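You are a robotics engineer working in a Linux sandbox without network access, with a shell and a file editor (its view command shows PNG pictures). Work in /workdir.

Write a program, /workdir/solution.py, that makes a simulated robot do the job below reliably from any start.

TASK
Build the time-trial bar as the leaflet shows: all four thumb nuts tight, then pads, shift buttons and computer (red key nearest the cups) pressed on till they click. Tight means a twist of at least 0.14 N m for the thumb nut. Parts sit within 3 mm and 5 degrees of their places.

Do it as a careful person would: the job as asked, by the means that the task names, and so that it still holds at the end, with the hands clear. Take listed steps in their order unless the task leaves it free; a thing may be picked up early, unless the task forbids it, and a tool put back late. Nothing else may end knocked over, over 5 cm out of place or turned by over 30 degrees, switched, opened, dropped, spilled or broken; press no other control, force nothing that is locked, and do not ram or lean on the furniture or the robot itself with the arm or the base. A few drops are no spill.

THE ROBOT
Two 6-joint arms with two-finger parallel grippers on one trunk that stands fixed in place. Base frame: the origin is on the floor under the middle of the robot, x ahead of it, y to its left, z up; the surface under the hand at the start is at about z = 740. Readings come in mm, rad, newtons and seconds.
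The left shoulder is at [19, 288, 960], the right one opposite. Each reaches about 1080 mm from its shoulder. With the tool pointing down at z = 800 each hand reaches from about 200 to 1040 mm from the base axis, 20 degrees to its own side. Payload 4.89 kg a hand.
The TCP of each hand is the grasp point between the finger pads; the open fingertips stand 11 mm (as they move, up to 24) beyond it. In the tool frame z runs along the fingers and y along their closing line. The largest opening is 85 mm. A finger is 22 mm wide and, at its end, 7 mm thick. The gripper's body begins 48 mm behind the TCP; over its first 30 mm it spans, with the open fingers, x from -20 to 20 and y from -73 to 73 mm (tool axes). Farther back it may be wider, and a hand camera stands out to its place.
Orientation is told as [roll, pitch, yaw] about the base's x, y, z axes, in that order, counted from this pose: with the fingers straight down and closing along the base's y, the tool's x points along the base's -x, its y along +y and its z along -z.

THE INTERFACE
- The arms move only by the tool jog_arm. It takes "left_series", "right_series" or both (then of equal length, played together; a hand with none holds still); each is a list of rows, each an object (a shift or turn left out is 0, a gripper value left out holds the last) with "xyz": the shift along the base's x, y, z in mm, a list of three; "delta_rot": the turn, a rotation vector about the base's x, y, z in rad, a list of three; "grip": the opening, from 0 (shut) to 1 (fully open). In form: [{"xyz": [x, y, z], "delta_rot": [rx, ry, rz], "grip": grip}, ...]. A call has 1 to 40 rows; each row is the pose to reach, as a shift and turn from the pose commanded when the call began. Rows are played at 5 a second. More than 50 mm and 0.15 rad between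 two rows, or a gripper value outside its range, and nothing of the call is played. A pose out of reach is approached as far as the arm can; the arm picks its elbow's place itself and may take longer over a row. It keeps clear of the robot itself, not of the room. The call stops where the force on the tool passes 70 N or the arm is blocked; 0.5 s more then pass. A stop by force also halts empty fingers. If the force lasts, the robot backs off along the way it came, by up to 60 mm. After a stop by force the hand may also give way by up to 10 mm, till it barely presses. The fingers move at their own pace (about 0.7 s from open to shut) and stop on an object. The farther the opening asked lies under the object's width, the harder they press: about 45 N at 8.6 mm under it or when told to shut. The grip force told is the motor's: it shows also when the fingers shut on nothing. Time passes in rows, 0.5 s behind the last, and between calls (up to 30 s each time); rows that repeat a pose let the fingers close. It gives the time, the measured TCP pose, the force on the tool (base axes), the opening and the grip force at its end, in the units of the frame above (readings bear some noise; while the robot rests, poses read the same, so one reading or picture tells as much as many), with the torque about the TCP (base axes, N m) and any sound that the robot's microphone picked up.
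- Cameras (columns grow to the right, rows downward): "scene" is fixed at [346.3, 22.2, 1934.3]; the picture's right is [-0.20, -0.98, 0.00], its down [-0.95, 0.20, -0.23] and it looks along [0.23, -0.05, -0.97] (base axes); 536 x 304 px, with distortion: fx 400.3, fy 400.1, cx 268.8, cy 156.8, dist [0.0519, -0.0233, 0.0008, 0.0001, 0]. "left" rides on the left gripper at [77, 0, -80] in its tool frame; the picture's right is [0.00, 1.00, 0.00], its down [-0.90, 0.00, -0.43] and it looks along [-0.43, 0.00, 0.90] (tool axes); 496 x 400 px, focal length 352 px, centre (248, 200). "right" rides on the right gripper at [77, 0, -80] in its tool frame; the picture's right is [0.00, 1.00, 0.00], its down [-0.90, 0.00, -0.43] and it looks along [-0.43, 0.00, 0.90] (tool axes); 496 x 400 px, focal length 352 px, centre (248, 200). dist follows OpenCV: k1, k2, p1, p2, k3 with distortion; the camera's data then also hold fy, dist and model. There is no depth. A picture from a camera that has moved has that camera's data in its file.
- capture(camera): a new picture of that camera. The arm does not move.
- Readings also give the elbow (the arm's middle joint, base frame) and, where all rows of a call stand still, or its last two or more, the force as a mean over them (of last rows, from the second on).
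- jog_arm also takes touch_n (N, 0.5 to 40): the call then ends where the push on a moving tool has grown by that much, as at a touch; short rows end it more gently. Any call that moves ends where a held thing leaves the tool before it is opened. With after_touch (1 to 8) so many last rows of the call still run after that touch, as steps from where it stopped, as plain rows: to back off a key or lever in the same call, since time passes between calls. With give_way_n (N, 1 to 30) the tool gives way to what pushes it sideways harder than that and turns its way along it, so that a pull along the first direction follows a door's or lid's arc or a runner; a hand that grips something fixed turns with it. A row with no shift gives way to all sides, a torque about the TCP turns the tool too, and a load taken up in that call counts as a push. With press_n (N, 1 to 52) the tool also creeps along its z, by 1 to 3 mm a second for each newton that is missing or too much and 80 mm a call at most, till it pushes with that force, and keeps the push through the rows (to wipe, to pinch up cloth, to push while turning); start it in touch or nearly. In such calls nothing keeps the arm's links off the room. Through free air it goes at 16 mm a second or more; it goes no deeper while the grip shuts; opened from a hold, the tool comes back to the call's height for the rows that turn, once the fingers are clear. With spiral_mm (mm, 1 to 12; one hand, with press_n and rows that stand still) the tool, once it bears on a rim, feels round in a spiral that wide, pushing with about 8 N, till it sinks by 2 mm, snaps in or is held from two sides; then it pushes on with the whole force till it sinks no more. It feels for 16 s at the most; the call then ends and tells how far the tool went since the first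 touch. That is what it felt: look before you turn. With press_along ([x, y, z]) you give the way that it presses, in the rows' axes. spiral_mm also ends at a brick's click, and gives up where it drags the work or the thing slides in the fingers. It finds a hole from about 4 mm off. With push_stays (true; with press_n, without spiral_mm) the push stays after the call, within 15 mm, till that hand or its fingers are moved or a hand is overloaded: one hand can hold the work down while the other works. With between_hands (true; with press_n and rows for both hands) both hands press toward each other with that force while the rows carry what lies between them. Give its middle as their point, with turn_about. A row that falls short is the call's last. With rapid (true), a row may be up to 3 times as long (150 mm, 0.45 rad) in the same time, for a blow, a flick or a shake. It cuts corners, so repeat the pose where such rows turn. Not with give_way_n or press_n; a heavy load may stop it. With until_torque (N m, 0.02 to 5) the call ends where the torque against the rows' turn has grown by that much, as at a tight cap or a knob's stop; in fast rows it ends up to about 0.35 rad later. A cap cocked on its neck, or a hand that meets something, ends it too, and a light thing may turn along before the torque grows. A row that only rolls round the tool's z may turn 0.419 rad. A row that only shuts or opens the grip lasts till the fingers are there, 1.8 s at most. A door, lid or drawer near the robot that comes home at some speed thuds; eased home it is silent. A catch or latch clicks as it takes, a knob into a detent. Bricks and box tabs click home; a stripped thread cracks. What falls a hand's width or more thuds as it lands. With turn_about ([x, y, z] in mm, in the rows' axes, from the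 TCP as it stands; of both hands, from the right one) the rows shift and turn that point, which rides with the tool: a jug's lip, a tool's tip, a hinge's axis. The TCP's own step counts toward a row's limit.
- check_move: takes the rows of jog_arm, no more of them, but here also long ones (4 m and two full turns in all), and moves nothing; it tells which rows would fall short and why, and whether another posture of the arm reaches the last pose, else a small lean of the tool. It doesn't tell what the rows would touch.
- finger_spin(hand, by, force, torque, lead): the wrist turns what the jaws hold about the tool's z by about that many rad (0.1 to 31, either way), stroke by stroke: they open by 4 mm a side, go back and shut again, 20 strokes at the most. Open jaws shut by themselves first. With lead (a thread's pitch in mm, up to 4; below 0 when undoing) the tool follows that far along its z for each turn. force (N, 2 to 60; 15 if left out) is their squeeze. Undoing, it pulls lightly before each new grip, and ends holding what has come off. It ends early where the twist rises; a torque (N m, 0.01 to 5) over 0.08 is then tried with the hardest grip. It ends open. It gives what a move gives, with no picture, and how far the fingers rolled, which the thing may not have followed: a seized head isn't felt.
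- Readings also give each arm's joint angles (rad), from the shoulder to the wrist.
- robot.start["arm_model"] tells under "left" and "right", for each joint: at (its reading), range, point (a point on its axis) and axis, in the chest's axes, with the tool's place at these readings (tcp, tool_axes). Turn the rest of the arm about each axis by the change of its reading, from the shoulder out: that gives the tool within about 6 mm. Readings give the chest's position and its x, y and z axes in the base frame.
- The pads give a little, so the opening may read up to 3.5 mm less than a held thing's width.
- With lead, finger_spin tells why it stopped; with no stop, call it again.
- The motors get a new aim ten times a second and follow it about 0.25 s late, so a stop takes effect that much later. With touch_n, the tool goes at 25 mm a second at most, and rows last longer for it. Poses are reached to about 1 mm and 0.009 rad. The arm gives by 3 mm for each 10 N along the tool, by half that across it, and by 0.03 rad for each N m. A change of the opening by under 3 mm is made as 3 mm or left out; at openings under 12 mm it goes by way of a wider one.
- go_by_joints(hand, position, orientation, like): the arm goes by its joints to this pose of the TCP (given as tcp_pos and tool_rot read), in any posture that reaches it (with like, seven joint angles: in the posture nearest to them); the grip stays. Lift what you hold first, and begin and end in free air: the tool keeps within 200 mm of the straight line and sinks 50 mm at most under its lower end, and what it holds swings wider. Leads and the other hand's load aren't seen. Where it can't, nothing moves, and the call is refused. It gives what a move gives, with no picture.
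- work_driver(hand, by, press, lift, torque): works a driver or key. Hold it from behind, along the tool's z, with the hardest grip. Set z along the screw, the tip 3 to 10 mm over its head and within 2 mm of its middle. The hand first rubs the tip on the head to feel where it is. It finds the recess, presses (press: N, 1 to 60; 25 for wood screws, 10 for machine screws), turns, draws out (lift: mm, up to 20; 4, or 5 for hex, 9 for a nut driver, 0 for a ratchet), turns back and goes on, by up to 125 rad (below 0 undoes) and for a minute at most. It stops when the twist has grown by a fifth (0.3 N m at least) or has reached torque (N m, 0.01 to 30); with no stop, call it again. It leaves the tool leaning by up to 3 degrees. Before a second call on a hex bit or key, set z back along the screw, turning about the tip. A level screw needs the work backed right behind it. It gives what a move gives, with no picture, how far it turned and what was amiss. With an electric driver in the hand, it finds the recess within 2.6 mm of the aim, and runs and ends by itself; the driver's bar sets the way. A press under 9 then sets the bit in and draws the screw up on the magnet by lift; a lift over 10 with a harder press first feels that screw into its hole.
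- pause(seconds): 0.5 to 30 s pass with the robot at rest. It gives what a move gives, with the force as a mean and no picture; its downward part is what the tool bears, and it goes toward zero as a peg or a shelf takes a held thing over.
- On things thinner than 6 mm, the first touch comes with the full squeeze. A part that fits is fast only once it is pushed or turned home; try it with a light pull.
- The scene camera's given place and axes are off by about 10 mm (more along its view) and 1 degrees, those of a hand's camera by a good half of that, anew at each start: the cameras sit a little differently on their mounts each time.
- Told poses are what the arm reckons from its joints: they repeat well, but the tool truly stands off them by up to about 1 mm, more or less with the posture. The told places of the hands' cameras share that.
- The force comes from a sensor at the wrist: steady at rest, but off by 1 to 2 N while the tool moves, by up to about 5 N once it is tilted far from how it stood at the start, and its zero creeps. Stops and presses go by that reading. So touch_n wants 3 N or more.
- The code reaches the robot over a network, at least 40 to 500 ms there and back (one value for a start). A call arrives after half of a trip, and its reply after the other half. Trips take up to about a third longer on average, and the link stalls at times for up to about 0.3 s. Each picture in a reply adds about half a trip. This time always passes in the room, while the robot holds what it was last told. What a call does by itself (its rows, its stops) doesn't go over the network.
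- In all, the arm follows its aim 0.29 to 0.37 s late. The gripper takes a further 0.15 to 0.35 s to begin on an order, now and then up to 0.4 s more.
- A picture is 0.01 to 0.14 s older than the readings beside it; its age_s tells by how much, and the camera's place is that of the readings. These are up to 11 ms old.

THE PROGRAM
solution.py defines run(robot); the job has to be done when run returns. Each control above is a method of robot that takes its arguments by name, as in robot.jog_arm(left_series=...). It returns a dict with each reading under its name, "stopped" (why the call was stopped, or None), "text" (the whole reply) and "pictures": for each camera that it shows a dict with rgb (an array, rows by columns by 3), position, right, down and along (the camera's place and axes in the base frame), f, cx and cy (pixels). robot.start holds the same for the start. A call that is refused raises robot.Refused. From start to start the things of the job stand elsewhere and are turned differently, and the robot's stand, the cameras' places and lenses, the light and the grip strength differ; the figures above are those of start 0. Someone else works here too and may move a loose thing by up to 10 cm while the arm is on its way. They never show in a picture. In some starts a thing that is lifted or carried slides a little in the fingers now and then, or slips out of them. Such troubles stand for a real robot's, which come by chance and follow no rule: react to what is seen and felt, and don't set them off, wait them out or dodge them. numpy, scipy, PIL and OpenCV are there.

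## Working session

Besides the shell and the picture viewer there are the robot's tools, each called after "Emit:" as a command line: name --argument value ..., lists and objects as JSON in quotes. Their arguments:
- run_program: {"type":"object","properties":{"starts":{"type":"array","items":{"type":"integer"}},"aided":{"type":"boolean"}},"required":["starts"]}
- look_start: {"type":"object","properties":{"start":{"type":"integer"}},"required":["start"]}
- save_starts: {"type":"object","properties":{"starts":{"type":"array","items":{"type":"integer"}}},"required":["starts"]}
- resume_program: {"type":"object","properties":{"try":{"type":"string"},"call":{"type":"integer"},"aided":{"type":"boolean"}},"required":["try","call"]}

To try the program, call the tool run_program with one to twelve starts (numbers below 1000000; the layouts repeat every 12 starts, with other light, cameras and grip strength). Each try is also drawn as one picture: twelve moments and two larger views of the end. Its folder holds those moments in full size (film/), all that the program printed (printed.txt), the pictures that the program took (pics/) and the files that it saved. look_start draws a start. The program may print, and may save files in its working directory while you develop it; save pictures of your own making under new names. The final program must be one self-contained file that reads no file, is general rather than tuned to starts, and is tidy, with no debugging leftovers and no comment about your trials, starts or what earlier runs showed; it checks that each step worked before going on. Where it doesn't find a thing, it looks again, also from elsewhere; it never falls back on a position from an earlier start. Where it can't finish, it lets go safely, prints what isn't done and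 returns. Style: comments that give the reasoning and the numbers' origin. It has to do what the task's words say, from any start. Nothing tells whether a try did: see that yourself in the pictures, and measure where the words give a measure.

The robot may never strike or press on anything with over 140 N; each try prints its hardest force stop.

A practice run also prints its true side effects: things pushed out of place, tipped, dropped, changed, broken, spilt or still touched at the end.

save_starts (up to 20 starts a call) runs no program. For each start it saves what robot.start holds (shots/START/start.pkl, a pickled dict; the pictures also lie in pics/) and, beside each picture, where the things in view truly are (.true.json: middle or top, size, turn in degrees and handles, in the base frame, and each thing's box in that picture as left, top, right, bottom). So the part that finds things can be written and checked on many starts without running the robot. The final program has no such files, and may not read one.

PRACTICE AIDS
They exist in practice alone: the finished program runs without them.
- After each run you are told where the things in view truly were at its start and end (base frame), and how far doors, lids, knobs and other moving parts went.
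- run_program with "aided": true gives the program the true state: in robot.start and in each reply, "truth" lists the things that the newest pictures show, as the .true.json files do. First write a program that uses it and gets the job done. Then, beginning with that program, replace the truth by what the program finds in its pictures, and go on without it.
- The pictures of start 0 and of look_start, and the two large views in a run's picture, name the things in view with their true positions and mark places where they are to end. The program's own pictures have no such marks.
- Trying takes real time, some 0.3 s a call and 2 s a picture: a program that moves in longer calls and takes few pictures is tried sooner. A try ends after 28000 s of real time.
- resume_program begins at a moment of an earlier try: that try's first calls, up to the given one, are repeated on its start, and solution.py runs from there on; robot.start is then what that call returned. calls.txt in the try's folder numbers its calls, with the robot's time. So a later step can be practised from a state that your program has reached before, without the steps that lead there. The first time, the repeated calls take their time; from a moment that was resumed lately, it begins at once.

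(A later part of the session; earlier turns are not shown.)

```bash
cd /workdir && cat src/a_geom.py src/b_models.py
```

```text
import dataclasses
import functools
import itertools
from typing import NamedTuple

import cv2
import numpy as np
from scipy import ndimage
from scipy.spatial import ConvexHull
from scipy.spatial.transform import Rotation


# ---------------------------------------------------------------------------------------------
# Poses: 4 x 4 matrices, mm and rad
# ---------------------------------------------------------------------------------------------

def pose(at=(0, 0, 0), turn=(0, 0, 0)):
    """The pose with this origin and this rotation (a rotation vector or a matrix)."""
    m = np.eye(4)
    m[:3, :3] = turn if np.ndim(turn) == 2 else Rotation.from_rotvec(turn).as_matrix()
    m[:3, 3] = at
    return m


def flat(x, y, z, yaw=0.0):
    return pose((x, y, z), (0, 0, yaw))


def inv(m):
    return pose(-m[:3, :3].T @ m[:3, 3], m[:3, :3].T)


def squared(m):
    """The pose with its axes made square again; rounding errors grow fast in repeated products."""
    return pose(m[:3, 3], Rotation.from_matrix(m[:3, :3]).as_matrix())


def apply(m, points):
    return np.asarray(points, float) @ m[:3, :3].T + m[:3, 3]


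def shifted(m, by):
    return pose(m[:3, 3] + by, m[:3, :3])


def turned_about(m, point, turn):
    return pose(point, turn) @ shifted(m, -point)


def at_height(m, z):
    return pose((*m[:2, 3], z), m[:3, :3])


def turn_between(a, b):
    """The rotation vector, in the parent's axes, that takes pose a's axes to b's."""
    return Rotation.from_matrix(b[:3, :3] @ a[:3, :3].T).as_rotvec()


def gap_between(a, b):
    """Distance and angle between two poses."""
    return norm(b[:3, 3] - a[:3, 3]), norm(turn_between(a, b))


def close(a, b, mm, rad):
    distance, angle = gap_between(a, b)
    return distance < mm and angle < rad


def blend(a, b, s):
    return pose(a[:3, 3] + s * (b[:3, 3] - a[:3, 3]),
                Rotation.from_rotvec(s * turn_between(a, b)).as_matrix() @ a[:3, :3])


def steps(a, b, mm, rad):
    """Poses from just after a to b, at most so far apart."""
    distance, angle = gap_between(a, b)
    n = int(max(distance / mm, angle / rad)) + 1
    return [blend(a, b, (k + 1) / n) for k in range(n)]


def yaw_of(m):
    return np.arctan2(m[1, 0], m[0, 0])


def tilt_of(m):
    return np.arccos(np.clip(m[2, 2], -1, 1))


def heading(degrees):
    return np.array([np.cos(np.radians(degrees)), np.sin(np.radians(degrees)), 0])


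def wrap(angle):
    return (angle + np.pi) % (2 * np.pi) - np.pi


def norm(v):
    return np.linalg.norm(v, axis=-1)


def unit(v):
    v = np.asarray(v, float)
    return v / np.maximum(norm(v), 1e-9)[..., None]


def grid(*axes):
    return np.array(list(itertools.product(*axes)), float)


def within(columns, low, high):
    """Indices of the points, given as rows of x, y and z, that lie in a box."""
    x, y, z = columns
    return np.flatnonzero((x > low[0]) & (x < high[0]) & (y > low[1]) & (y < high[1]) & (z > low[2]) & (z < high[2]))


# ---------------------------------------------------------------------------------------------
# Shapes: unions of convex solids. One description serves for seeing and for keeping clear.
# ---------------------------------------------------------------------------------------------

def circle(radius, x=0.0, y=0.0, n=24):
    a = (np.arange(n) + 0.5) * 2 * np.pi / n
    return np.c_[x + radius * np.cos(a), y + radius * np.sin(a)]


def rounded(length, width, radius, x=0.0, y=0.0):
    """Outline of a rectangle with round corners; a stadium where the radius is half the width."""
    ring = circle(radius)
    return ring + np.sign(ring) * [length / 2 - radius, width / 2 - radius] + [x, y]


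def level(outline, z):
    return np.c_[outline, np.full(len(outline), z)]


def prism(outline, z0, z1):
    return np.r_[level(outline, z0), level(outline, z1)]


def box(xs, ys, zs):
    return grid(xs, ys, zs)


def tube(a, b, radius):
    """A round bar between two points of one x-z plane."""
    along = unit(np.subtract(b, a))
    ring = circle(radius) @ np.array([[0, 1, 0], np.cross(along, [0, 1, 0])])
    return np.r_[ring + a, ring + b]


class Solid:
    """The convex hull of some points."""

    def __init__(self, points):
        self.hull = ConvexHull(points)
        self.corners = self.hull.points[self.hull.vertices]
        self.planes = np.unique(self.hull.equations.round(5), axis=0)
        self.low, self.high = self.corners.min(0), self.corners.max(0)

    def edges(self):
        """Each edge's ends and the normals of the two faces that meet there."""
        hull = self.hull
        for i, (triangle, neighbours) in enumerate(zip(hull.simplices, hull.neighbors)):
            for k, j in enumerate(neighbours):
                if j > i and hull.equations[i, :3] @ hull.equations[j, :3] < 0.9999:
                    yield *hull.points[np.delete(triangle, k)], hull.equations[i, :3], hull.equations[j, :3]

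    def distance(self, points):
        """Distance from the solid: negative inside, and never overstated."""
        return (self.planes[:, :3] @ points.T + self.planes[:, 3:]).max(0)

    def hides(self, points, eye, grow):
        """Whether the solid, grown by so many mm, lies between each point and the eye."""
        start = points @ self.planes[:, :3].T + self.planes[:, 3] - grow
        end = self.planes[:, :3] @ eye + self.planes[:, 3] - grow
        with np.errstate(divide="ignore", invalid="ignore"):
            cut = start / (start - end)
        enter = np.where(start > 0, np.where(end > 0, np.inf, cut), 0).max(1)
        return enter < np.where(end > 0, cut, 1).min(1)


class Body:
    """A union of solids."""

    def __init__(self, solids):
        self.solids = [Solid(s) for s in solids]
        self.corners = np.vstack([s.corners for s in self.solids])
        self.bounds = grid(*zip(self.corners.min(0), self.corners.max(0)))

    def inside(self):
        """Some points spread through the body."""
        points = np.random.default_rng(0).uniform(self.bounds[0], self.bounds[-1], (5000, 3))
        return points[self.distance(points, 1.0) < -1][:40]

    def skin(self, spacing):
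        """Points all over the surface, about this far apart."""
        points = [self.corners]
        for triangle in np.vstack([s.hull.points[s.hull.simplices] for s in self.solids]):
            n = int(norm(triangle - np.roll(triangle, 1, 0)).max() / spacing) + 1
            i, j = np.tril_indices(n + 1)
            points.append(np.c_[n - i, i - j, j] / n @ triangle)
        points = np.vstack(points)
        first = np.unique(np.round(points / spacing), axis=0, return_index=True)[1]
        return points[first]

    def distance(self, points, up_to):
        found, columns = np.full(len(points), float(up_to)), points.T.copy()
        for s in self.solids:
            near = within(columns, s.low - up_to, s.high + up_to)
            if len(near):
                found[near] = np.minimum(found[near], s.distance(points[near]))
        return found

    def hides(self, points, eye, grow):
        hidden = np.zeros(len(points), bool)
        rays = unit(points - eye)
        for s in self.solids:
            to_middle = (s.low + s.high) / 2 - eye
            near = ~hidden & (norm(np.cross(rays, to_middle)) < norm(s.high - s.low) / 2 + 2 * abs(grow))
            if near.any():
                hidden[near] = s.hides(points[near], eye, grow)
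        return hidden


class Shape(Body):
    """A body with points along its edges and marks: closed lines on level faces, such as holes."""

    def __init__(self, colour, solids, marks=(), spacing=3.0, face=None, back=None, tolerance=0.6):
        super().__init__(solids)
        self.colour = colour
        self.face = face or (colour, self.inside)       # a colour and its points that tell it when upright,
        self.back = back or (colour, self.inside)       # and when not
        self.tolerance = tolerance                      # mm that its true edges may lie off
        up = np.array([0.0, 0, 1])
        lines = [(*edge, edge[2] @ edge[3] < 0.87, False) for s in self.solids for edge in s.edges()]
        for mark in marks:
            facing = up if mark[0, 2] > 0 else -up
            lines += [(a, b, facing, facing, True, True) for a, b in zip(mark, np.roll(mark, 1, 0))]
        rows = []
        for a, b, one, other, sharp, is_mark in lines:
            length = norm(b - a)
            n = max(1, round(length / spacing))
            rows += [[*(a + (b - a) * (k + 0.5) / n), *(b - a) / length, *one, *other, sharp, is_mark, length / n]
                     for k in range(n)]
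        rows = np.array(rows)
        # An edge whose outside lies in or against a neighbouring solid is no edge of the whole.
        outside = rows[:, :3] + 0.6 * unit(rows[:, 6:9] + rows[:, 9:12])
        joined = self.distance(outside, 1.0) < 0.05
        for face in (rows[:, 6:9], rows[:, 9:12]):
            joined |= self.distance(rows[:, :3] + 0.3 * face, 1.0) < 0.05
        rows = rows[~joined | (rows[:, 13] > 0)]
        self.points, self.tangents, self.faces = rows[:, :3], rows[:, 3:6], (rows[:, 6:9], rows[:, 9:12])
        self.sharp, self.is_mark, self.lengths = rows[:, 12] > 0, rows[:, 13] > 0, rows[:, 14]

    def paint(self, where):
        """The colour to look for when it lies so, and the points at which to look."""
        return self.face if where[2, 2] > 0.5 else self.back

    def edges_seen(self, eye):
        """Indices of the edge points that show from this eye, and which of them are outline."""
        front = [np.einsum("ij,ij->i", eye - self.points, face) > 0 for face in self.faces]
        index = np.flatnonzero((front[0] != front[1]) | (self.sharp & front[0]))
        index = index[~self.hides(self.points[index], eye, -0.15)]
        return index, (front[0] != front[1])[index]


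# ---------------------------------------------------------------------------------------------
# The kit. Sizes in mm, measured on the parts. Each part's origin is the middle of its underside
# (between its holes, if it has any); x points forward as the part sits on the bar.
# ---------------------------------------------------------------------------------------------

TABLE_Z = 740.0
STUD_X, STUD_Y, STUD_TOP = 22.0, 55.0, 144.0    # four M6 studs
LEAFLET_WIDTH = 420.0
PUCK_X, SOCKET_X = 92.0, 172.0                  # the computer's mount; an extension's open tip


def holes(z, ys=(0,)):
    return [level(circle(3.3, x, y, 16), z) for x in (-STUD_X, STUD_X) for y in ys]


def stand_shape():
    wing = [(-27, 66), (-13.5, 75.5), (13.5, 75.5), (24.3, 66), (13.5, 56.7), (-13.5, 56.7)]
    solids = [box((-49.7, 49.7), (-69.7, 69.7), (0, 10)), prism(circle(14.2), 10, 43), prism(circle(20), 43, 74.5),
              [(x, y, z) for x, z in wing for y in (-186, 186)]]
    for side in (-1, 1):
        y = 186 * side
        solids += [prism(rounded(84, 28, 14, 0, STUD_Y * side), 60.3, 80),
                   tube((-30, y, 66), (105, y, 66), 12), tube((105, y, 66), (135, y, 80), 12)]
        for end in (-1, 1):
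            solids += [prism(circle(3, STUD_X * end, STUD_Y * side, 16), 80, STUD_TOP),
                       prism(circle(9, 38 * end, 58 * side), 10, 11.5)]
    return Shape("black", solids, spacing=4.0)


def riser_shape(colour, height):
    return Shape(colour, [prism(rounded(84, 28, 14), 0, height)], holes(height) + holes(0))


def bridge_shape():
    solids = [prism(rounded(84, 28, 14, 0, y), 0, 8) for y in (-STUD_Y, STUD_Y)]
    solids += [box((-12.7, 12.7), (-STUD_Y, STUD_Y), (0, 8)), box((0, PUCK_X), (-11.8, 11.8), (0, 8)),
               prism(circle(16, PUCK_X), 0, 8), prism(circle(11, PUCK_X), 8, 12)]
    # Only the black mount tells which side is up.
    marks = holes(8, (-STUD_Y, STUD_Y)) + holes(0, (-STUD_Y, STUD_Y)) + [level(circle(11, PUCK_X), 12)]
    return Shape("blue", solids, marks, back=("blue", level(circle(6, PUCK_X, n=8), 0)))


def extension_shape():
    solids = [prism(rounded(122, 28, 14, 1), 0, 12), tube((50, 0, 11.5), (128, 0, 11.5), 10.7),
              tube((128, 0, 11.5), (168, 0, 39.3), 10.7), prism(circle(11.5, SOCKET_X), 47, 88)]
    return Shape("black", solids, holes(12) + holes(0) + [level(circle(8.6, SOCKET_X), 88)])


def cup_shape():
    # Pairs of outer and inner (y, z) along the half profile: foot, knee and rim of the wall.
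    profile = [[(29.5, 0), (29, 4)], [(39, 7.5), (36.4, 9.6)], [(42, 19.2), (38.9, 19.8)]]
    strips = [[(side * y, z) for side in (-1, 1) for y, z in profile[0]]]
    strips += [[(side * y, z) for y, z in a + b] for side in (-1, 1) for a, b in zip(profile, profile[1:])]
    return Shape("white", [[(x, y, z) for x in (-45, 45) for y, z in strip] for strip in strips], holes(4) + holes(0))


def nut_shape():
    return Shape("yellow", [prism(circle(10), 0, 12)], [level(circle(3.5, n=16), z) for z in (0, 12)])


def pad_shape():
    # Its edges are rounded and hardly stand out from its shadow. Underneath is a pocket for the nuts.
    return Shape("dark", [np.r_[prism(rounded(88, 54, 3), 1.5, 19), prism(rounded(85, 51, 3), 0, 20.5)]],
                 [level(rounded(70.5, 26.5, 0.5), 0)], tolerance=1.2)


def button_shape():
    head = np.r_[prism(circle(11.6), 9, 20), level(circle(9.7), 22)]
    # The stem is black, and hides all but the rim of a button that stands on its head.
    return Shape("orange", [prism(circle(8), 0, 9), head], [level(circle(6), 22.3)],
                 back=("orange", prism(circle(10, n=10), 11, 17)))


def computer_shape():
    def patch(x0, x1, y):
        return level(np.array([(x0, -y), (x1, -y), (x1, y), (x0, y)]), 18.2)
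    # Only the red key, at the back, tells which way round it lies.
    return Shape("black", [prism(rounded(68, 46, 7.5), 0, 18)], [patch(-17, 29, 18), patch(-29, -22, 13)],
                 face=("red", grid((-26.5, -24.5), (-9, -4.5, 0, 4.5, 9), (18,))))


def leaflet_shape():
    """A board that leans back over a base sheet; the origin is the middle of its lower edge."""
    profile = [(0, 0), (0, 2), (152, 266), (155, 264), (200, 0)]
    return Shape("white", [[(x, y, z) for x, z in profile for y in (-LEAFLET_WIDTH / 2, LEAFLET_WIDTH / 2)]], spacing=12.0)


STAND, LEAFLET = stand_shape(), leaflet_shape()


SHUT = 1.2      # empty fingers read under this opening, and the thinnest wall that they take over it


class Hold(NamedTuple):
    """A place to pinch a part, in the part's frame."""
    centre: tuple
    axis: tuple             # the fingers close along it
    width: float
    bite: float             # how far the fingertips reach past the centre
    seats: bool = False     # whether the part can go onto its seat in this hold

    def fits(self, gap):
        """The pads give, so the opening reads up to 3.5 mm under the width."""
        return max(self.width - 4, SHUT) < gap < self.width + 2.5


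def across(xs, z, width, bite, y=0.0):
    """Holds across a part that runs along x, the best first."""
    return [Hold((x, y, z), (0, 1, 0), width, bite) for x in xs]


def around(x, z, width, bite):
    """Holds on a round part."""
    return [Hold((x, 0, z), heading(a), width, bite) for a in range(90, 270, 30)]


def edgeways(thickness):
    """The hold on a flat part that has come to stand on its edge."""
    return [Hold((0, 0, thickness / 2), (0, 0, 1), thickness, 0)]


def aslant(z, width):
    """Holds from corner to corner of a round part that lies on its side."""
    return [Hold((0, 0, z), (0, 0.68, side * 0.733), width, 0) for side in (1, -1)]


def seating(holds):
    return [hold._replace(seats=True) for hold in holds]


def cup_holds(xs):
    """A cup is as wide as the open hand, so it is taken by one wall, which leans out by 14.4 degrees."""
    return [Hold((x, side * 39.1, 15), unit((0, side, -0.257)), 3, 4) for x in xs for side in (1, -1)]


@dataclasses.dataclass(eq=False)
class Kind:
    """One sort of part. Seats and heights are in the stand's frame."""
    name: str
    shape: Shape
    symmetry: int               # in how many turns about its z it looks alike
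    seats: list
    holds: list
    fastening: str = "stack"
    entry: float = STUD_TOP     # the height of its underside where it meets studs, socket or rim
    proud: float = 3.0          # how far over its seat it may stop, once it is in, under a light push
    lean: float = 0.25          # rad that the fingers may lean as they seat it
    sides: tuple = ()           # the other sides that it may come to lie on when it is dropped

    def __post_init__(self):
        self.skin = self.shape.skin(5.0)
        self.radius = norm(self.shape.corners[:, :2]).max()
        self.hover = max(self.entry, STUD_TOP) + 22
        # It lies on the face of its hull that a plumb line from its middle meets.
        planes, middle = Solid(self.shape.corners).planes, np.r_[self.shape.inside.mean(0), 1]
        faces = [planes[np.argmax(planes[:, :3] @ side / -(planes @ middle)), :3] for side in self.sides]
        self.rests = [np.eye(4), *map(self.lying, faces)]

    def lying(self, down):
        """Its pose on the plane z = 0 with this direction of its own pointing down."""
        axis = np.cross(down, (0, 0, -1)) if norm(down[:2]) > 1e-3 else (0, 1, 0)
        turned = pose(turn=np.arccos(np.clip(-down[2], -1, 1)) * unit(axis))
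        return shifted(turned, (0, 0, -apply(turned, self.shape.corners)[:, 2].min()))

    def yaws(self, rest):
        """The turns about the vertical at which it looks different, in steps that move its far end by 5 mm."""
        symmetry = self.symmetry if abs(rest[2, 2]) > 0.9 else 1
        return np.arange(0, 2 * np.pi / symmetry, min(0.13, 5 / self.radius)) if symmetry < ROUND else [0]

    def alike(self, where):
        return [where @ flat(0, 0, 0, 2 * np.pi * k / self.symmetry) for k in range(self.symmetry)]


def pair(z, x=0.0):
    return [pose((x, STUD_Y, z)), pose((x, -STUD_Y, z))]


ROUND = 12              # the symmetry given to round parts
END, SIDE, TOP = np.eye(3)

# In the order of the leaflet's steps. Each seat lies on top of the part before.
KINDS = [
    Kind("red riser", riser_shape("red", 20), 2, pair(80),
         seating(across((0,), 10, 28, 6)) + across((-25, 25), 10, 28, 6) + edgeways(20), sides=[SIDE]),
    Kind("silver riser", riser_shape("silver", 10), 2, pair(100),
         seating(across((0,), 5, 28, 3)) + across((-25, 25), 5, 28, 3) + edgeways(10), sides=[SIDE]),
    Kind("bridge", bridge_shape(), 1, [pose((0, 0, 110))],
         seating(across((30, 45), 4, 23.6, 2.5)) + across((60,), 4, 23.6, 2.5) + around(PUCK_X, 4, 32, 2.5)[:1]
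         + [hold for y in (-STUD_Y, STUD_Y) for hold in across((28, -28), 4, 28, 2.5, y)], sides=[TOP]),
    Kind("extension", extension_shape(), 1, pair(118),
         seating(across((38,), 6, 28, 3.5)) + across((80, 112), 11.5, 21.4, 7) + across((5, -30), 6, 28, 3.5)
         + around(SOCKET_X, 70, 23, 10), proud=4, sides=[SIDE, -SIDE]),
    Kind("cup", cup_shape(), 2, pair(130), seating(cup_holds((0,))) + cup_holds((-28, 28))),
    # A nut drops 4.5 mm onto its stud before the thread takes, and is spun about the tool's axis.
    Kind("thumb nut", nut_shape(), ROUND, pair(134, -STUD_X) + pair(134, STUD_X),
         seating(around(0, 7, 20, 3.5)) + edgeways(12) + aslant(6, 22.4),
         "screw", proud=8, lean=0, sides=[END]),
    Kind("pad", pad_shape(), 2, pair(134),
         seating(across((0,), 15, 53.6, 4)) + across((-25, 25), 12, 53.6, 6) + edgeways(20.5),
         "click", entry=150, proud=7, sides=[SIDE, END, TOP]),
    # The extensions' tips may be out of reach for upright fingers.
    Kind("shift button", button_shape(), ROUND, pair(197, SOCKET_X),
         seating(around(0, 15, 23.2, 4)) + edgeways(22) + aslant(11.7, 28),
         "click", entry=206, proud=6, lean=0.65, sides=[END, TOP]),
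    Kind("computer", computer_shape(), 1, [pose((PUCK_X, 0, 118))],
         seating(across((0,), 11, 46, 5)) + across((-15, 15), 11, 46, 5) + edgeways(18),
         "click", entry=122, proud=5, sides=[SIDE, END, TOP])]


# ---------------------------------------------------------------------------------------------
# The hand, in the tool frame
# ---------------------------------------------------------------------------------------------

FULL_GAP = 85.0
DOWN = np.diag([-1.0, 1, -1])                   # the tool's axes at roll = pitch = yaw = 0
CAMERA_MOUNT = pose((76.9, 0, -80.3), unit([(0, 1, 0), (-0.9028, 0, -0.43), (-0.43, 0, 0.9028)]).T)


def tip_reach(gap):
    """How far the fingertips stand beyond the TCP: they swing on 57.5 mm links, from 11 to 24 mm."""
    return np.sqrt(57.5 ** 2 - (gap / 2 - 5.5) ** 2) - 33


def finger_solids(gap):
    """Pad, back and linkage of both fingers."""
    g, t, s = gap / 2, tip_reach(gap), gap / FULL_GAP
    pieces = [(11, [(g, t), (g + 7, t), (g, t - 38), (g + 7, t - 38)]),
              (8, [(g + 7, t - 5), (g + 11.5, t - 8), (g + 14, t - 38), (g + 7, t - 38)]),
              (19, [(g, t - 38), (g + 14, t - 38), (g + 28, t - 42), (g + 32, t - 50),
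                    (65 + 8 * s, -58 - 22 * s), (58 + 8 * s, -70 - 22 * s), (8, -75), (8, -62)])]
    return [[(x, side * y, z) for x in (-half, half) for y, z in outline]
            for side in (-1, 1) for half, outline in pieces]


BODY_SOLIDS = [
    # The palm, the round housing up to the wrist, the cable box and plug on its back, the camera.
    np.r_[box((-16, 16), (-18, 18), (-47,)), box((-16, 16), (-43, 43), (-80,)), box((-16, 16), (-38, 38), (-100,))],
    prism(circle(39, n=12), -300, -95),
    np.r_[box((-54, -30), (-15, 15), (-122, -84)), box((-47, -30), (-6, 6), (-175,))],
    [(x, y, z) for y in (-16, 16) for x, z in ((86, -78), (98, -103), (70, -115), (58, -92), (36, -125), (36, -112))]]
```

```bash
cd /workdir && cat src/c_vision.py src/d_arm.py
```

```text
# ---------------------------------------------------------------------------------------------
# Seeing: shapes are fitted to the edges in pictures
# ---------------------------------------------------------------------------------------------

# Hue and its tolerance in degrees; brightness against the table's. Gloss and shade shift both a lot.
HUES = {"red": (0, 9), "orange": (20, 9), "yellow": (46, 11), "blue": (214, 14)}
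GREYS = {"black": (0, 0.5), "dark": (0.35, 0.92), "silver": (0.3, 9), "white": (1.0, 9)}


def ramp(value, zero, one):
    return np.clip((value - zero) / (one - zero), 0, 1)


def grey_levels(change, light):
    """A small change of light in the picture's own levels, so that dark edges count as they do for the eye."""
    return 116 * change / (np.maximum(light.mean(-1), 0) + 0.003) ** 0.55


def to_bytes(image):
    """Values from 0 to 1 as bytes, which take a quarter of the memory."""
    return (255 * image + 0.5).astype(np.uint8)


@functools.cache
def fingers(gap):
    return Body(finger_solids(gap))


class Sight:
    """What a hand camera has in view from one tool pose. It follows the arm's latest calibration."""

    def __init__(self, arm, tool, gap):
        self.arm, self.gap = arm, gap
        self.told = shifted(tool, -arm.offset)
        self.focal = arm.lens["f"]
        self.centre = np.array([arm.lens["cx"], arm.lens["cy"]]) - 0.5
        self.size = np.array(np.shape(arm.lens["rgb"])[1::-1])

    @property
    def tool(self):
        return shifted(self.told, self.arm.offset)

    @property
    def fingers(self):
        return fingers(round(self.gap)), self.tool

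    @property
    def camera(self):
        return self.tool @ CAMERA_MOUNT @ self.arm.camera_error

    def project(self, points):
        """Pixels of points in the base frame; far off the picture for points behind the camera."""
        q = apply(inv(self.camera), points)
        return self.focal * q[..., :2] / np.maximum(q[..., 2:], 1e-2) + self.centre

    def shows(self, points, others=(), grow=1.0):
        """Which points lie in the picture, hidden neither by the fingers nor by the other things."""
        pixels = self.project(points)
        seen = np.all((pixels > 3) & (pixels < self.size - 4), axis=1)
        for shape, where in (self.fingers, *others):
            if seen.any():
                back = inv(where)
                seen[seen] = ~shape.hides(apply(back, points[seen]), apply(back, self.camera[:3, 3]), grow)
        return seen

    def share(self, shape, where, others):
        """How much of the shape is in the picture and not hidden by other things."""
        return self.shows(apply(where, shape.points[::1 + len(shape.points) // 40]), others).mean()


class View(Sight):
    """One picture of a hand camera."""

    def __init__(self, picture, arm):
        axes = Rotation.from_matrix(np.array([picture["right"], picture["down"], picture["along"]]).T)
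        super().__init__(arm, pose(picture["position"] + arm.offset, axes.as_matrix()) @ inv(CAMERA_MOUNT), arm.gap)
        self.rgb = np.asarray(picture["rgb"])
        # Blur acts on light, not on stored values: only in linear light does an edge keep its place.
        self.light = cv2.GaussianBlur((self.rgb.astype(np.float32) / 255) ** 2.2, (0, 0), 0.6)
        # Most of a picture is smooth, so its median contrast is the grain; edges are judged against that.
        rows = self.light[::4]
        self.grain = max(1.0, np.median(grey_levels(norm(rows[:, 2:] - rows[:, :-2]) / 2, rows[:, 1:-1])))
        self.tints = {}

    def clear_of(self, things):
        """A mask of the pixels that show neither the fingers nor any of these things."""
        mask = np.ones(self.rgb.shape[:2], np.uint8)
        for shape, where in (self.fingers, *things):
            to_camera = inv(self.camera) @ where
            for solid in shape.solids:
                q = apply(to_camera, solid.corners)
                if (q[:, 2] > 5).any():
                    pixels = self.focal * q[:, :2] / np.maximum(q[:, 2:], 5) + self.centre
                    cv2.fillConvexPoly(mask, cv2.convexHull(pixels.round().astype(np.int32)), 0)
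        return cv2.erode(mask, np.ones((7, 7)), borderValue=0)

    def tone(self):
        """The picture with the grey of the table, which fills most of it, scaled to 1."""
        image = self.light ** (1 / 2.2)
        pixels = image[160::2, ::2].reshape(-1, 3)      # below the fingers
        value = pixels.mean(1)
        return image / np.maximum(np.median(pixels[value >= 0.6 * np.percentile(value, 80)], axis=0), 0.05)

    def tint(self, colour):
        """How well each pixel has this colour, from 0 to 1."""
        if colour not in self.tints:
            hue, saturation, value = cv2.split(cv2.cvtColor(self.tone, cv2.COLOR_RGB2HSV))
            if colour in HUES:
                middle, half_width = HUES[colour]
                off = abs((hue - middle + 180) % 360 - 180)
                tint = ramp(off, half_width + 6, half_width) * ramp(saturation, 0.2, 0.35) * ramp(value, 0.1, 0.2)
            elif colour in GREYS:
                low, high = GREYS[colour]
                tint = ramp(value, low - 0.12, low) * ramp(value, high + 0.12, high) * ramp(saturation * value, 0.25, 0.15)
            else:
                tint = self.bare()
            self.tints[colour] = to_bytes(tint)
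        return self.tints[colour] / np.float32(255)

    def bare(self):
        """A mask of the pixels that show bare table: wide smooth patches of its grey, and shade."""
        image = cv2.GaussianBlur(np.log(self.tone + 0.15), (0, 0), 1.0)
        slope = sum(cv2.Sobel(image, -1, *order, scale=1 / 8) ** 2 for order in ((0, 1), (1, 0))).mean(2) ** 0.5
        value = self.tone.mean(2)
        smooth = (slope < 0.025) & (value > 0.3) & (np.ptp(self.tone, axis=2) < 0.2)
        labels, count = ndimage.label(ndimage.binary_erosion(smooth, border_value=1))
        wide = (np.bincount(labels.ravel()) > 500) & (ndimage.mean(value, labels, np.arange(count + 1)) < 1.19)
        return ndimage.binary_dilation((labels > 0) & (wide[labels] | (value < 0.8)), iterations=2)

    def sample(self, image, pixels):
        pixels = np.clip(pixels, -5, 5000).astype(np.float32)
        return cv2.remap(image, pixels[..., 0], pixels[..., 1], cv2.INTER_CUBIC, borderMode=cv2.BORDER_REPLICATE)


class EdgeMatch:
    """A shape's visible edge points in one view, each with the picture's edge next to it."""

    def __init__(self, view, shape, where, others, reach):
        self.view = view
        index, outline = shape.edges_seen(apply(inv(where), view.camera[:3, 3]))
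        seen = view.shows(apply(where, shape.points[index]), others)
        index, self.outline = index[seen], outline[seen]
        self.points, self.is_mark = shape.points[index], shape.is_mark[index]
        self.count = len(index)
        if not self.count:
            return
        pixels = view.project(apply(where, self.points))
        step = view.project(apply(where, self.points + 0.1 * shape.tangents[index])) - pixels
        self.normals = unit(step[:, ::-1] * [-1, 1])
        self.length = 10 * norm(step) * shape.lengths[index]                # in pixels
        self.tolerance = np.maximum(1.3, shape.tolerance * view.focal / norm(apply(where, self.points) - view.camera[:3, 3]))
        offsets = np.arange(-reach - 1.5, reach + 1.51, 0.5)
        # Three profiles side by side even out the grain.
        aside = unit(step) * np.clip(self.length / 3, 0.7, 1.5)[:, None]
        profile = sum(view.sample(view.light, (pixels + k * aside)[:, None] + offsets[:, None] * self.normals[:, None])
                      for k in (-1, 0, 1)) / 3
        rise = profile[:, 2:] - profile[:, :-2]
        slope, offsets = norm(rise), offsets[2:-2]
        contrast = grey_levels(slope, profile[:, 1:-1])[:, 1:-1] / view.grain
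        peaks = (slope[:, 1:-1] >= slope[:, 2:]) & (slope[:, 1:-1] > slope[:, :-2])
        merit = peaks * np.minimum(contrast, 20) * np.exp(-0.7 * (offsets / reach) ** 2)
        rows, k = np.arange(self.count), merit.argmax(1)
        a, b, c = (slope[rows, k + i] for i in range(3))
        self.offset = offsets[k] + np.clip(0.25 * (a - c) / np.minimum(a - 2 * b + c, -1e-9), -0.25, 0.25)
        self.found = pixels + self.offset[:, None] * self.normals
        # Grain alone makes peaks of up to three times its median.
        self.strength = ramp(contrast[rows, k], 2.5, 7) * peaks[rows, k]
        self.polarity = np.sign(rise[rows, k + 1].sum(1))

    def linearised(self, where, about):
        """Misses along the normals, and their change with a small move of the shape and of the camera."""
        to_camera = inv(self.view.camera) @ where
        q = apply(to_camera, self.points)
        miss = np.einsum("ij,ij->i", self.view.project(apply(where, self.points)) - self.found, self.normals)
        by_q = np.c_[self.normals, -np.einsum("ij,ij->i", self.normals, q[:, :2]) / q[:, 2]]
        by_q *= self.view.focal / q[:, 2:]
        by_point = by_q @ (to_camera @ about)[:3, :3]
        return miss, np.c_[by_point, np.cross(apply(inv(about), self.points), by_point)], -np.c_[by_q, np.cross(q, by_q)]


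# How far a pose on the table may differ from its guess, along and about x, y, z (mm, rad).
ON_TABLE = (30, 30, 0.7, 0.003, 0.003, 0.5)
LEANING = (30, 30, 15, 0.4, 0.4, 0.5)
VIEW_NOISE = 0.5        # px: the told pose of each single view is off by about that
EDGE_NOISE = 1.0        # px for 3 px of edge; above their scatter, since neighbours err together


def fit(shape, guess, views, others=(), freedom=ON_TABLE, reaches=(6, 3, 2, 1.5), about=np.eye(4), calibrate=False):
    """The pose near the guess at which the shape's edges lie best on those of the pictures.

    The freedom counts along and about the axes of about, a pose in the shape's frame.
    With calibrate, the error of the camera's mount is solved for too. Returns the pose and the
    edge matches of the last round.
    """
    where, matches = guess, []
    for reach in reaches:
        matches = [m for m in (EdgeMatch(v, shape, where, others, reach) for v in views) if m.count]
        if not matches:
            break
        # Unknowns: pose (6), camera mount (6), a shift of all edges to their dark side, a shift per view.
        blocks = []
        for i, m in enumerate(matches):
            miss, by_pose, by_camera = m.linearised(where, about)
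            by_view = np.zeros((m.count, 2 * len(matches)))
            by_view[:, 2 * i:2 * i + 2] = m.normals
            weight = m.strength * np.minimum(m.length / 3, 1.5) / EDGE_NOISE ** 2
            blocks.append(np.c_[miss, weight, by_pose, by_camera, m.polarity, by_view])
        table = np.vstack(blocks)
        miss, weight, jacobian = table[:, 0], table[:, 1], table[:, 2:]
        spread = np.r_[freedom, np.array([10, 10, 10, 0.02, 0.02, 0.02]) * (1 if calibrate else 1e-6), 0.3,
                       np.full(2 * len(matches), VIEW_NOISE / 4 if len(matches) > 1 else 1e-4)]
        so_far = inv(guess @ about) @ where @ about
        drift = np.zeros(len(spread))
        drift[:6] = np.r_[so_far[:3, 3], turn_between(np.eye(4), so_far)]
        x = np.zeros(len(spread))
        for _ in range(6):
            w = weight / (1 + ((miss + jacobian @ x) / (reach / 3)) ** 2)
            x = -np.linalg.solve(jacobian.T @ (jacobian * w[:, None]) + np.diag(spread ** -2.0),
                                 jacobian.T @ (w * miss) + drift / spread ** 2)
        where = squared(where @ about @ pose(x[:3], x[3:6]) @ inv(about))
        if calibrate:
            views[0].arm.camera_error = views[0].arm.camera_error @ pose(x[6:9], x[9:12])
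    return where, matches


def support(matches):
    """The share of the visible outline and marks that has an edge of the picture on it."""
    hit = total = 0.0
    for m in matches:
        length = m.length * (m.outline | m.is_mark)
        hit += (length * m.strength * (abs(m.offset) < m.tolerance)).sum()
        total += length.sum()
    return hit / max(total, 20.0)


# ---------------------------------------------------------------------------------------------
# One arm: its reach, its moves, its camera
# ---------------------------------------------------------------------------------------------

ROW_MM, ROW_RAD = 46.0, 0.135       # a little under what one row may take


class Trouble(Exception):
    """A step did not work out; the caller may look again and retry."""


class Arm:
    def __init__(self, robot, name):
        self.robot, self.name = robot, name
        self.side = 1 if name == "left" else -1
        self.reading = robot.start
        self.lens = robot.start["pictures"][name]
        self.heard = ""
        self.camera_error = np.eye(4)       # true camera pose in the frame of the told one
        self.offset = np.zeros(3)           # brings the places that this arm tells into line with the other's
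        self.tcp_bias = np.zeros(3)         # the TCP as the camera's pose implies it, less the told TCP
        self.stand = None                   # the stand's pose as this arm sees it
        self.latest = None                  # the picture taken since the last move, if any
        self.aim = self.tool                # the commanded pose, which rows count from
        self.random = np.random.default_rng(0)
        self.balks = []                     # tool poses that it failed to get to or to grip at
        model = robot.start["arm_model"][name]
        self.turning = [i for i, axis in enumerate(model["axis"]) if norm(axis) > 0.5]
        chest = pose(robot.start["chest position"], np.array(robot.start["chest axes"]).T)
        self.zero = np.array(model["at"])[self.turning]
        # The model is good to 6 mm only, so the joints keep short of their ends, and the elbow
        # and the wrist well short of straight, where the arm would have to turn fast.
        self.limits = np.array(model["range"])[self.turning] + (0.12, -0.12)
        self.limits[2, 0], self.limits[4] = 0.35, (0.35, np.pi - 0.35)
        # Leaning back or folded any farther, the arm comes near the trunk or its own shoulder.
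        self.limits[1, 0], self.limits[2, 1] = -0.7, 2.6
        self.pivots = apply(chest, np.array(model["point"])[self.turning])
        self.axes = unit(np.array(model["axis"])[self.turning]) @ chest[:3, :3].T
        self.home = chest @ pose(model["tcp"], Rotation.from_matrix(np.array(model["tool_axes"]).T).as_matrix())

    def read(self, key):
        return np.array(self.reading[f"{self.name}_{key}"], float)

    @property
    def tool(self):
        """The measured pose of the TCP, in the frame that this arm's pictures are told in."""
        if self.latest is not None:
            return self.latest.tool
        axes = Rotation.from_euler("xyz", self.read("tool_rot")).as_matrix() @ DOWN
        return pose(self.read("tcp_pos") + self.tcp_bias, axes)

    @property
    def gap(self):
        return float(np.clip(self.read("finger_gap"), 0, FULL_GAP))

    @property
    def joints(self):
        return self.read("joint angles")[self.turning]

    def forward(self, joints):
        """The tool's pose, and a point on and the direction of each joint's axis."""
        turns = Rotation.from_rotvec(self.axes * (joints - self.zero)[:, None]).as_matrix()
        turn, shift, pivots, axes = np.eye(3), np.zeros(3), [], []
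        for own, pivot, axis in zip(turns, self.pivots, self.axes):
            pivots.append(turn @ pivot + shift)
            axes.append(turn @ axis)
            turn = turn @ own
            shift = pivots[-1] - turn @ pivot
        return pose(shift, turn) @ self.home, np.array(pivots), np.array(axes)

    def solve(self, target, near=None):
        """Joint angles for a tool pose, or None if it is out of reach.

        With near, the wrist roll stays continuous with those angles; else it is the least roll.
        """
        joints = (self.zero if near is None else near).copy()
        for _ in range(25):
            tool, pivots, axes = self.forward(joints)
            # The first five joints place the TCP and aim the fingers; the last one only rolls.
            miss = np.r_[target[:3, 3] - tool[:3, 3], 300 * (target[:3, 2] - tool[:3, 2])]
            if norm(miss) < 0.3:
                break
            jacobian = np.c_[np.cross(axes, tool[:3, 3] - pivots), 300 * np.cross(axes, tool[:3, 2])][:5].T
            step = np.linalg.solve(jacobian.T @ jacobian + 30 * np.eye(5), jacobian.T @ miss)
            joints[:5] += step * min(1, 0.5 / abs(step).max())
            joints[2] = max(joints[2], 0.2)
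        else:
            return None
        joints[5] += turn_between(tool, target) @ axes[5]
        if near is None:
            joints[5] = wrap(joints[5])
        return joints

    def balks_near(self, tool):
        return sum(close(tool, balk, 10, 0.15) for balk in self.balks)

    def body(self):
        """The forearm and hand where they are now, with the room that the robot keeps between its arms."""
        line = [*self.forward(self.joints)[1][2:], self.tool[:3, 3]]
        cube = 85 * grid((-1, 1), (-1, 1), (-1, 1))
        return Body([np.r_[a + cube, b + cube] for a, b in zip(line, line[1:])]), np.eye(4)

    def call(self, control, **arguments):
        try:
            self.reading = getattr(self.robot, control)(**arguments)
        except self.robot.Refused as refusal:
            raise Trouble(f"{control} was refused: {refusal}") from refusal
        self.heard += str(self.reading.get("heard") or "")
        self.latest = None
        self.aim = self.tool
        return self.reading

    def jog(self, rows, **options):
        return self.call("jog_arm", **{f"{self.name}_series": rows}, **options)["stopped"]

    def as_rows(self, poses):
        """Poses as rows. A turn goes on past half a circle, as it would else be read the other way round."""
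        rows, turn = [], np.zeros(3)
        for p in poses:
            short = turn_between(self.aim, p)
            turn = min(short, short - 2 * np.pi * unit(short), key=lambda way: norm(way - turn))
            rows.append({"xyz": (p[:3, 3] - self.aim[:3, 3]).tolist(), "delta_rot": turn.tolist()})
        return rows

    def reaches(self, poses):
        """Whether the robot, which keeps clear of itself, can follow these poses."""
        some = poses[::-1][::1 + len(poses) // 40][::-1]
        try:
            verdict = self.robot.check_move(**{f"{self.name}_series": self.as_rows(some)})["text"]
        except self.robot.Refused:
            return False
        if "fall short" in verdict: note("  UNREACHABLE", poses[-1], verdict[30:])
        return "fall short" not in verdict

    def play(self, poses, **options):
        """Plays poses as rows. Returns why it stopped, or None."""
        for first in range(0, len(poses), 40):
            start, part = self.aim, poses[first:first + 40]
            if self.jog(self.as_rows(part), **options):
                break
            if first + 40 < len(poses) and not close(part[-1], self.tool, 4, 0.03):
                return "it fell short"
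            # The tool stops a few tenths of a mm off its aim, by chance. Taking each reading for
            # the aim would add up two such errors; a third of it only mends a lasting offset.
            if close(part[-1], self.tool, 2.5, 0.03) and "press_n" not in options:
                self.aim = blend(part[-1], self.tool, 0.33 if gap_between(start, part[-1])[0] > 1 else 0)
        return self.reading["stopped"]

    def rows_through(self, waypoints, step=ROW_MM):
        return [row for a, b in zip([self.aim, *waypoints], waypoints)
                for row in steps(a, b, step, min(step / 200, ROW_RAD))]

    def travel(self, rows):
        """Plays rows that should meet nothing. Where they do, the hand goes a little way back as it came."""
        way = [self.aim, *rows]
        stopped = self.play(rows) or ("it fell short" if gap_between(rows[-1], self.tool)[0] > 8 else None)
        if stopped:
            if "left the tool" not in stopped:
                reached = np.argmin([np.dot(gap_between(row, self.tool), (1, 300)) for row in way])
                self.play(self.rows_through(way[reached::-1][:4], 20))
            raise Trouble(f"the {self.name} arm was stopped: {stopped}")

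    def exactly(self, target):
        """Goes to a pose close by, to 0.3 mm across.

        The arm doesn't act on steps under about 1 mm and ends each move off by chance. So it
        comes in from a little way off, again if need be.
        """
        for _ in range(5):
            self.travel(self.rows_through([shifted(target, (2.5, 2.5, 2.5)) @ pose(turn=(0.02, 0.02, 0.02)), target]))
            if norm((self.tool - target)[:2, 3]) < 0.3 and gap_between(target, self.tool)[1] < 0.006:
                break

    def grip(self, gap):
        aim = self.aim
        self.jog([{"grip": float(np.clip(gap / FULL_GAP, 0, 1))}])
        if close(aim, self.tool, 2.5, 0.03):
            self.aim = aim

    def move_fingers(self, gap, to):
        """Opens the fingers, takes them to a pose close by and shuts them there."""
        self.grip(gap)
        self.travel(self.rows_through([to], 5))
        self.grip(0)

    def relax(self, free):
        """Gives way till the force is as in free air. The arm yields by up to 0.3 mm a newton."""
        for _ in range(4):
            push = self.read("force") - free
            if norm(push) < 4:
                break
            self.play(self.rows_through([shifted(self.aim, 0.25 * push)], 5))

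    def realign(self, by):
        self.offset, self.tcp_bias = self.offset + by, self.tcp_bias + by
        self.aim, self.stand = shifted(self.aim, by), shifted(self.stand, by)

    def look(self):
        self.latest = View(self.robot.capture(camera=self.name)["pictures"][self.name], self)
        bias = self.latest.tool[:3, 3] - self.read("tcp_pos")
        self.aim, self.tcp_bias = shifted(self.aim, bias - self.tcp_bias), bias
        return self.latest
```

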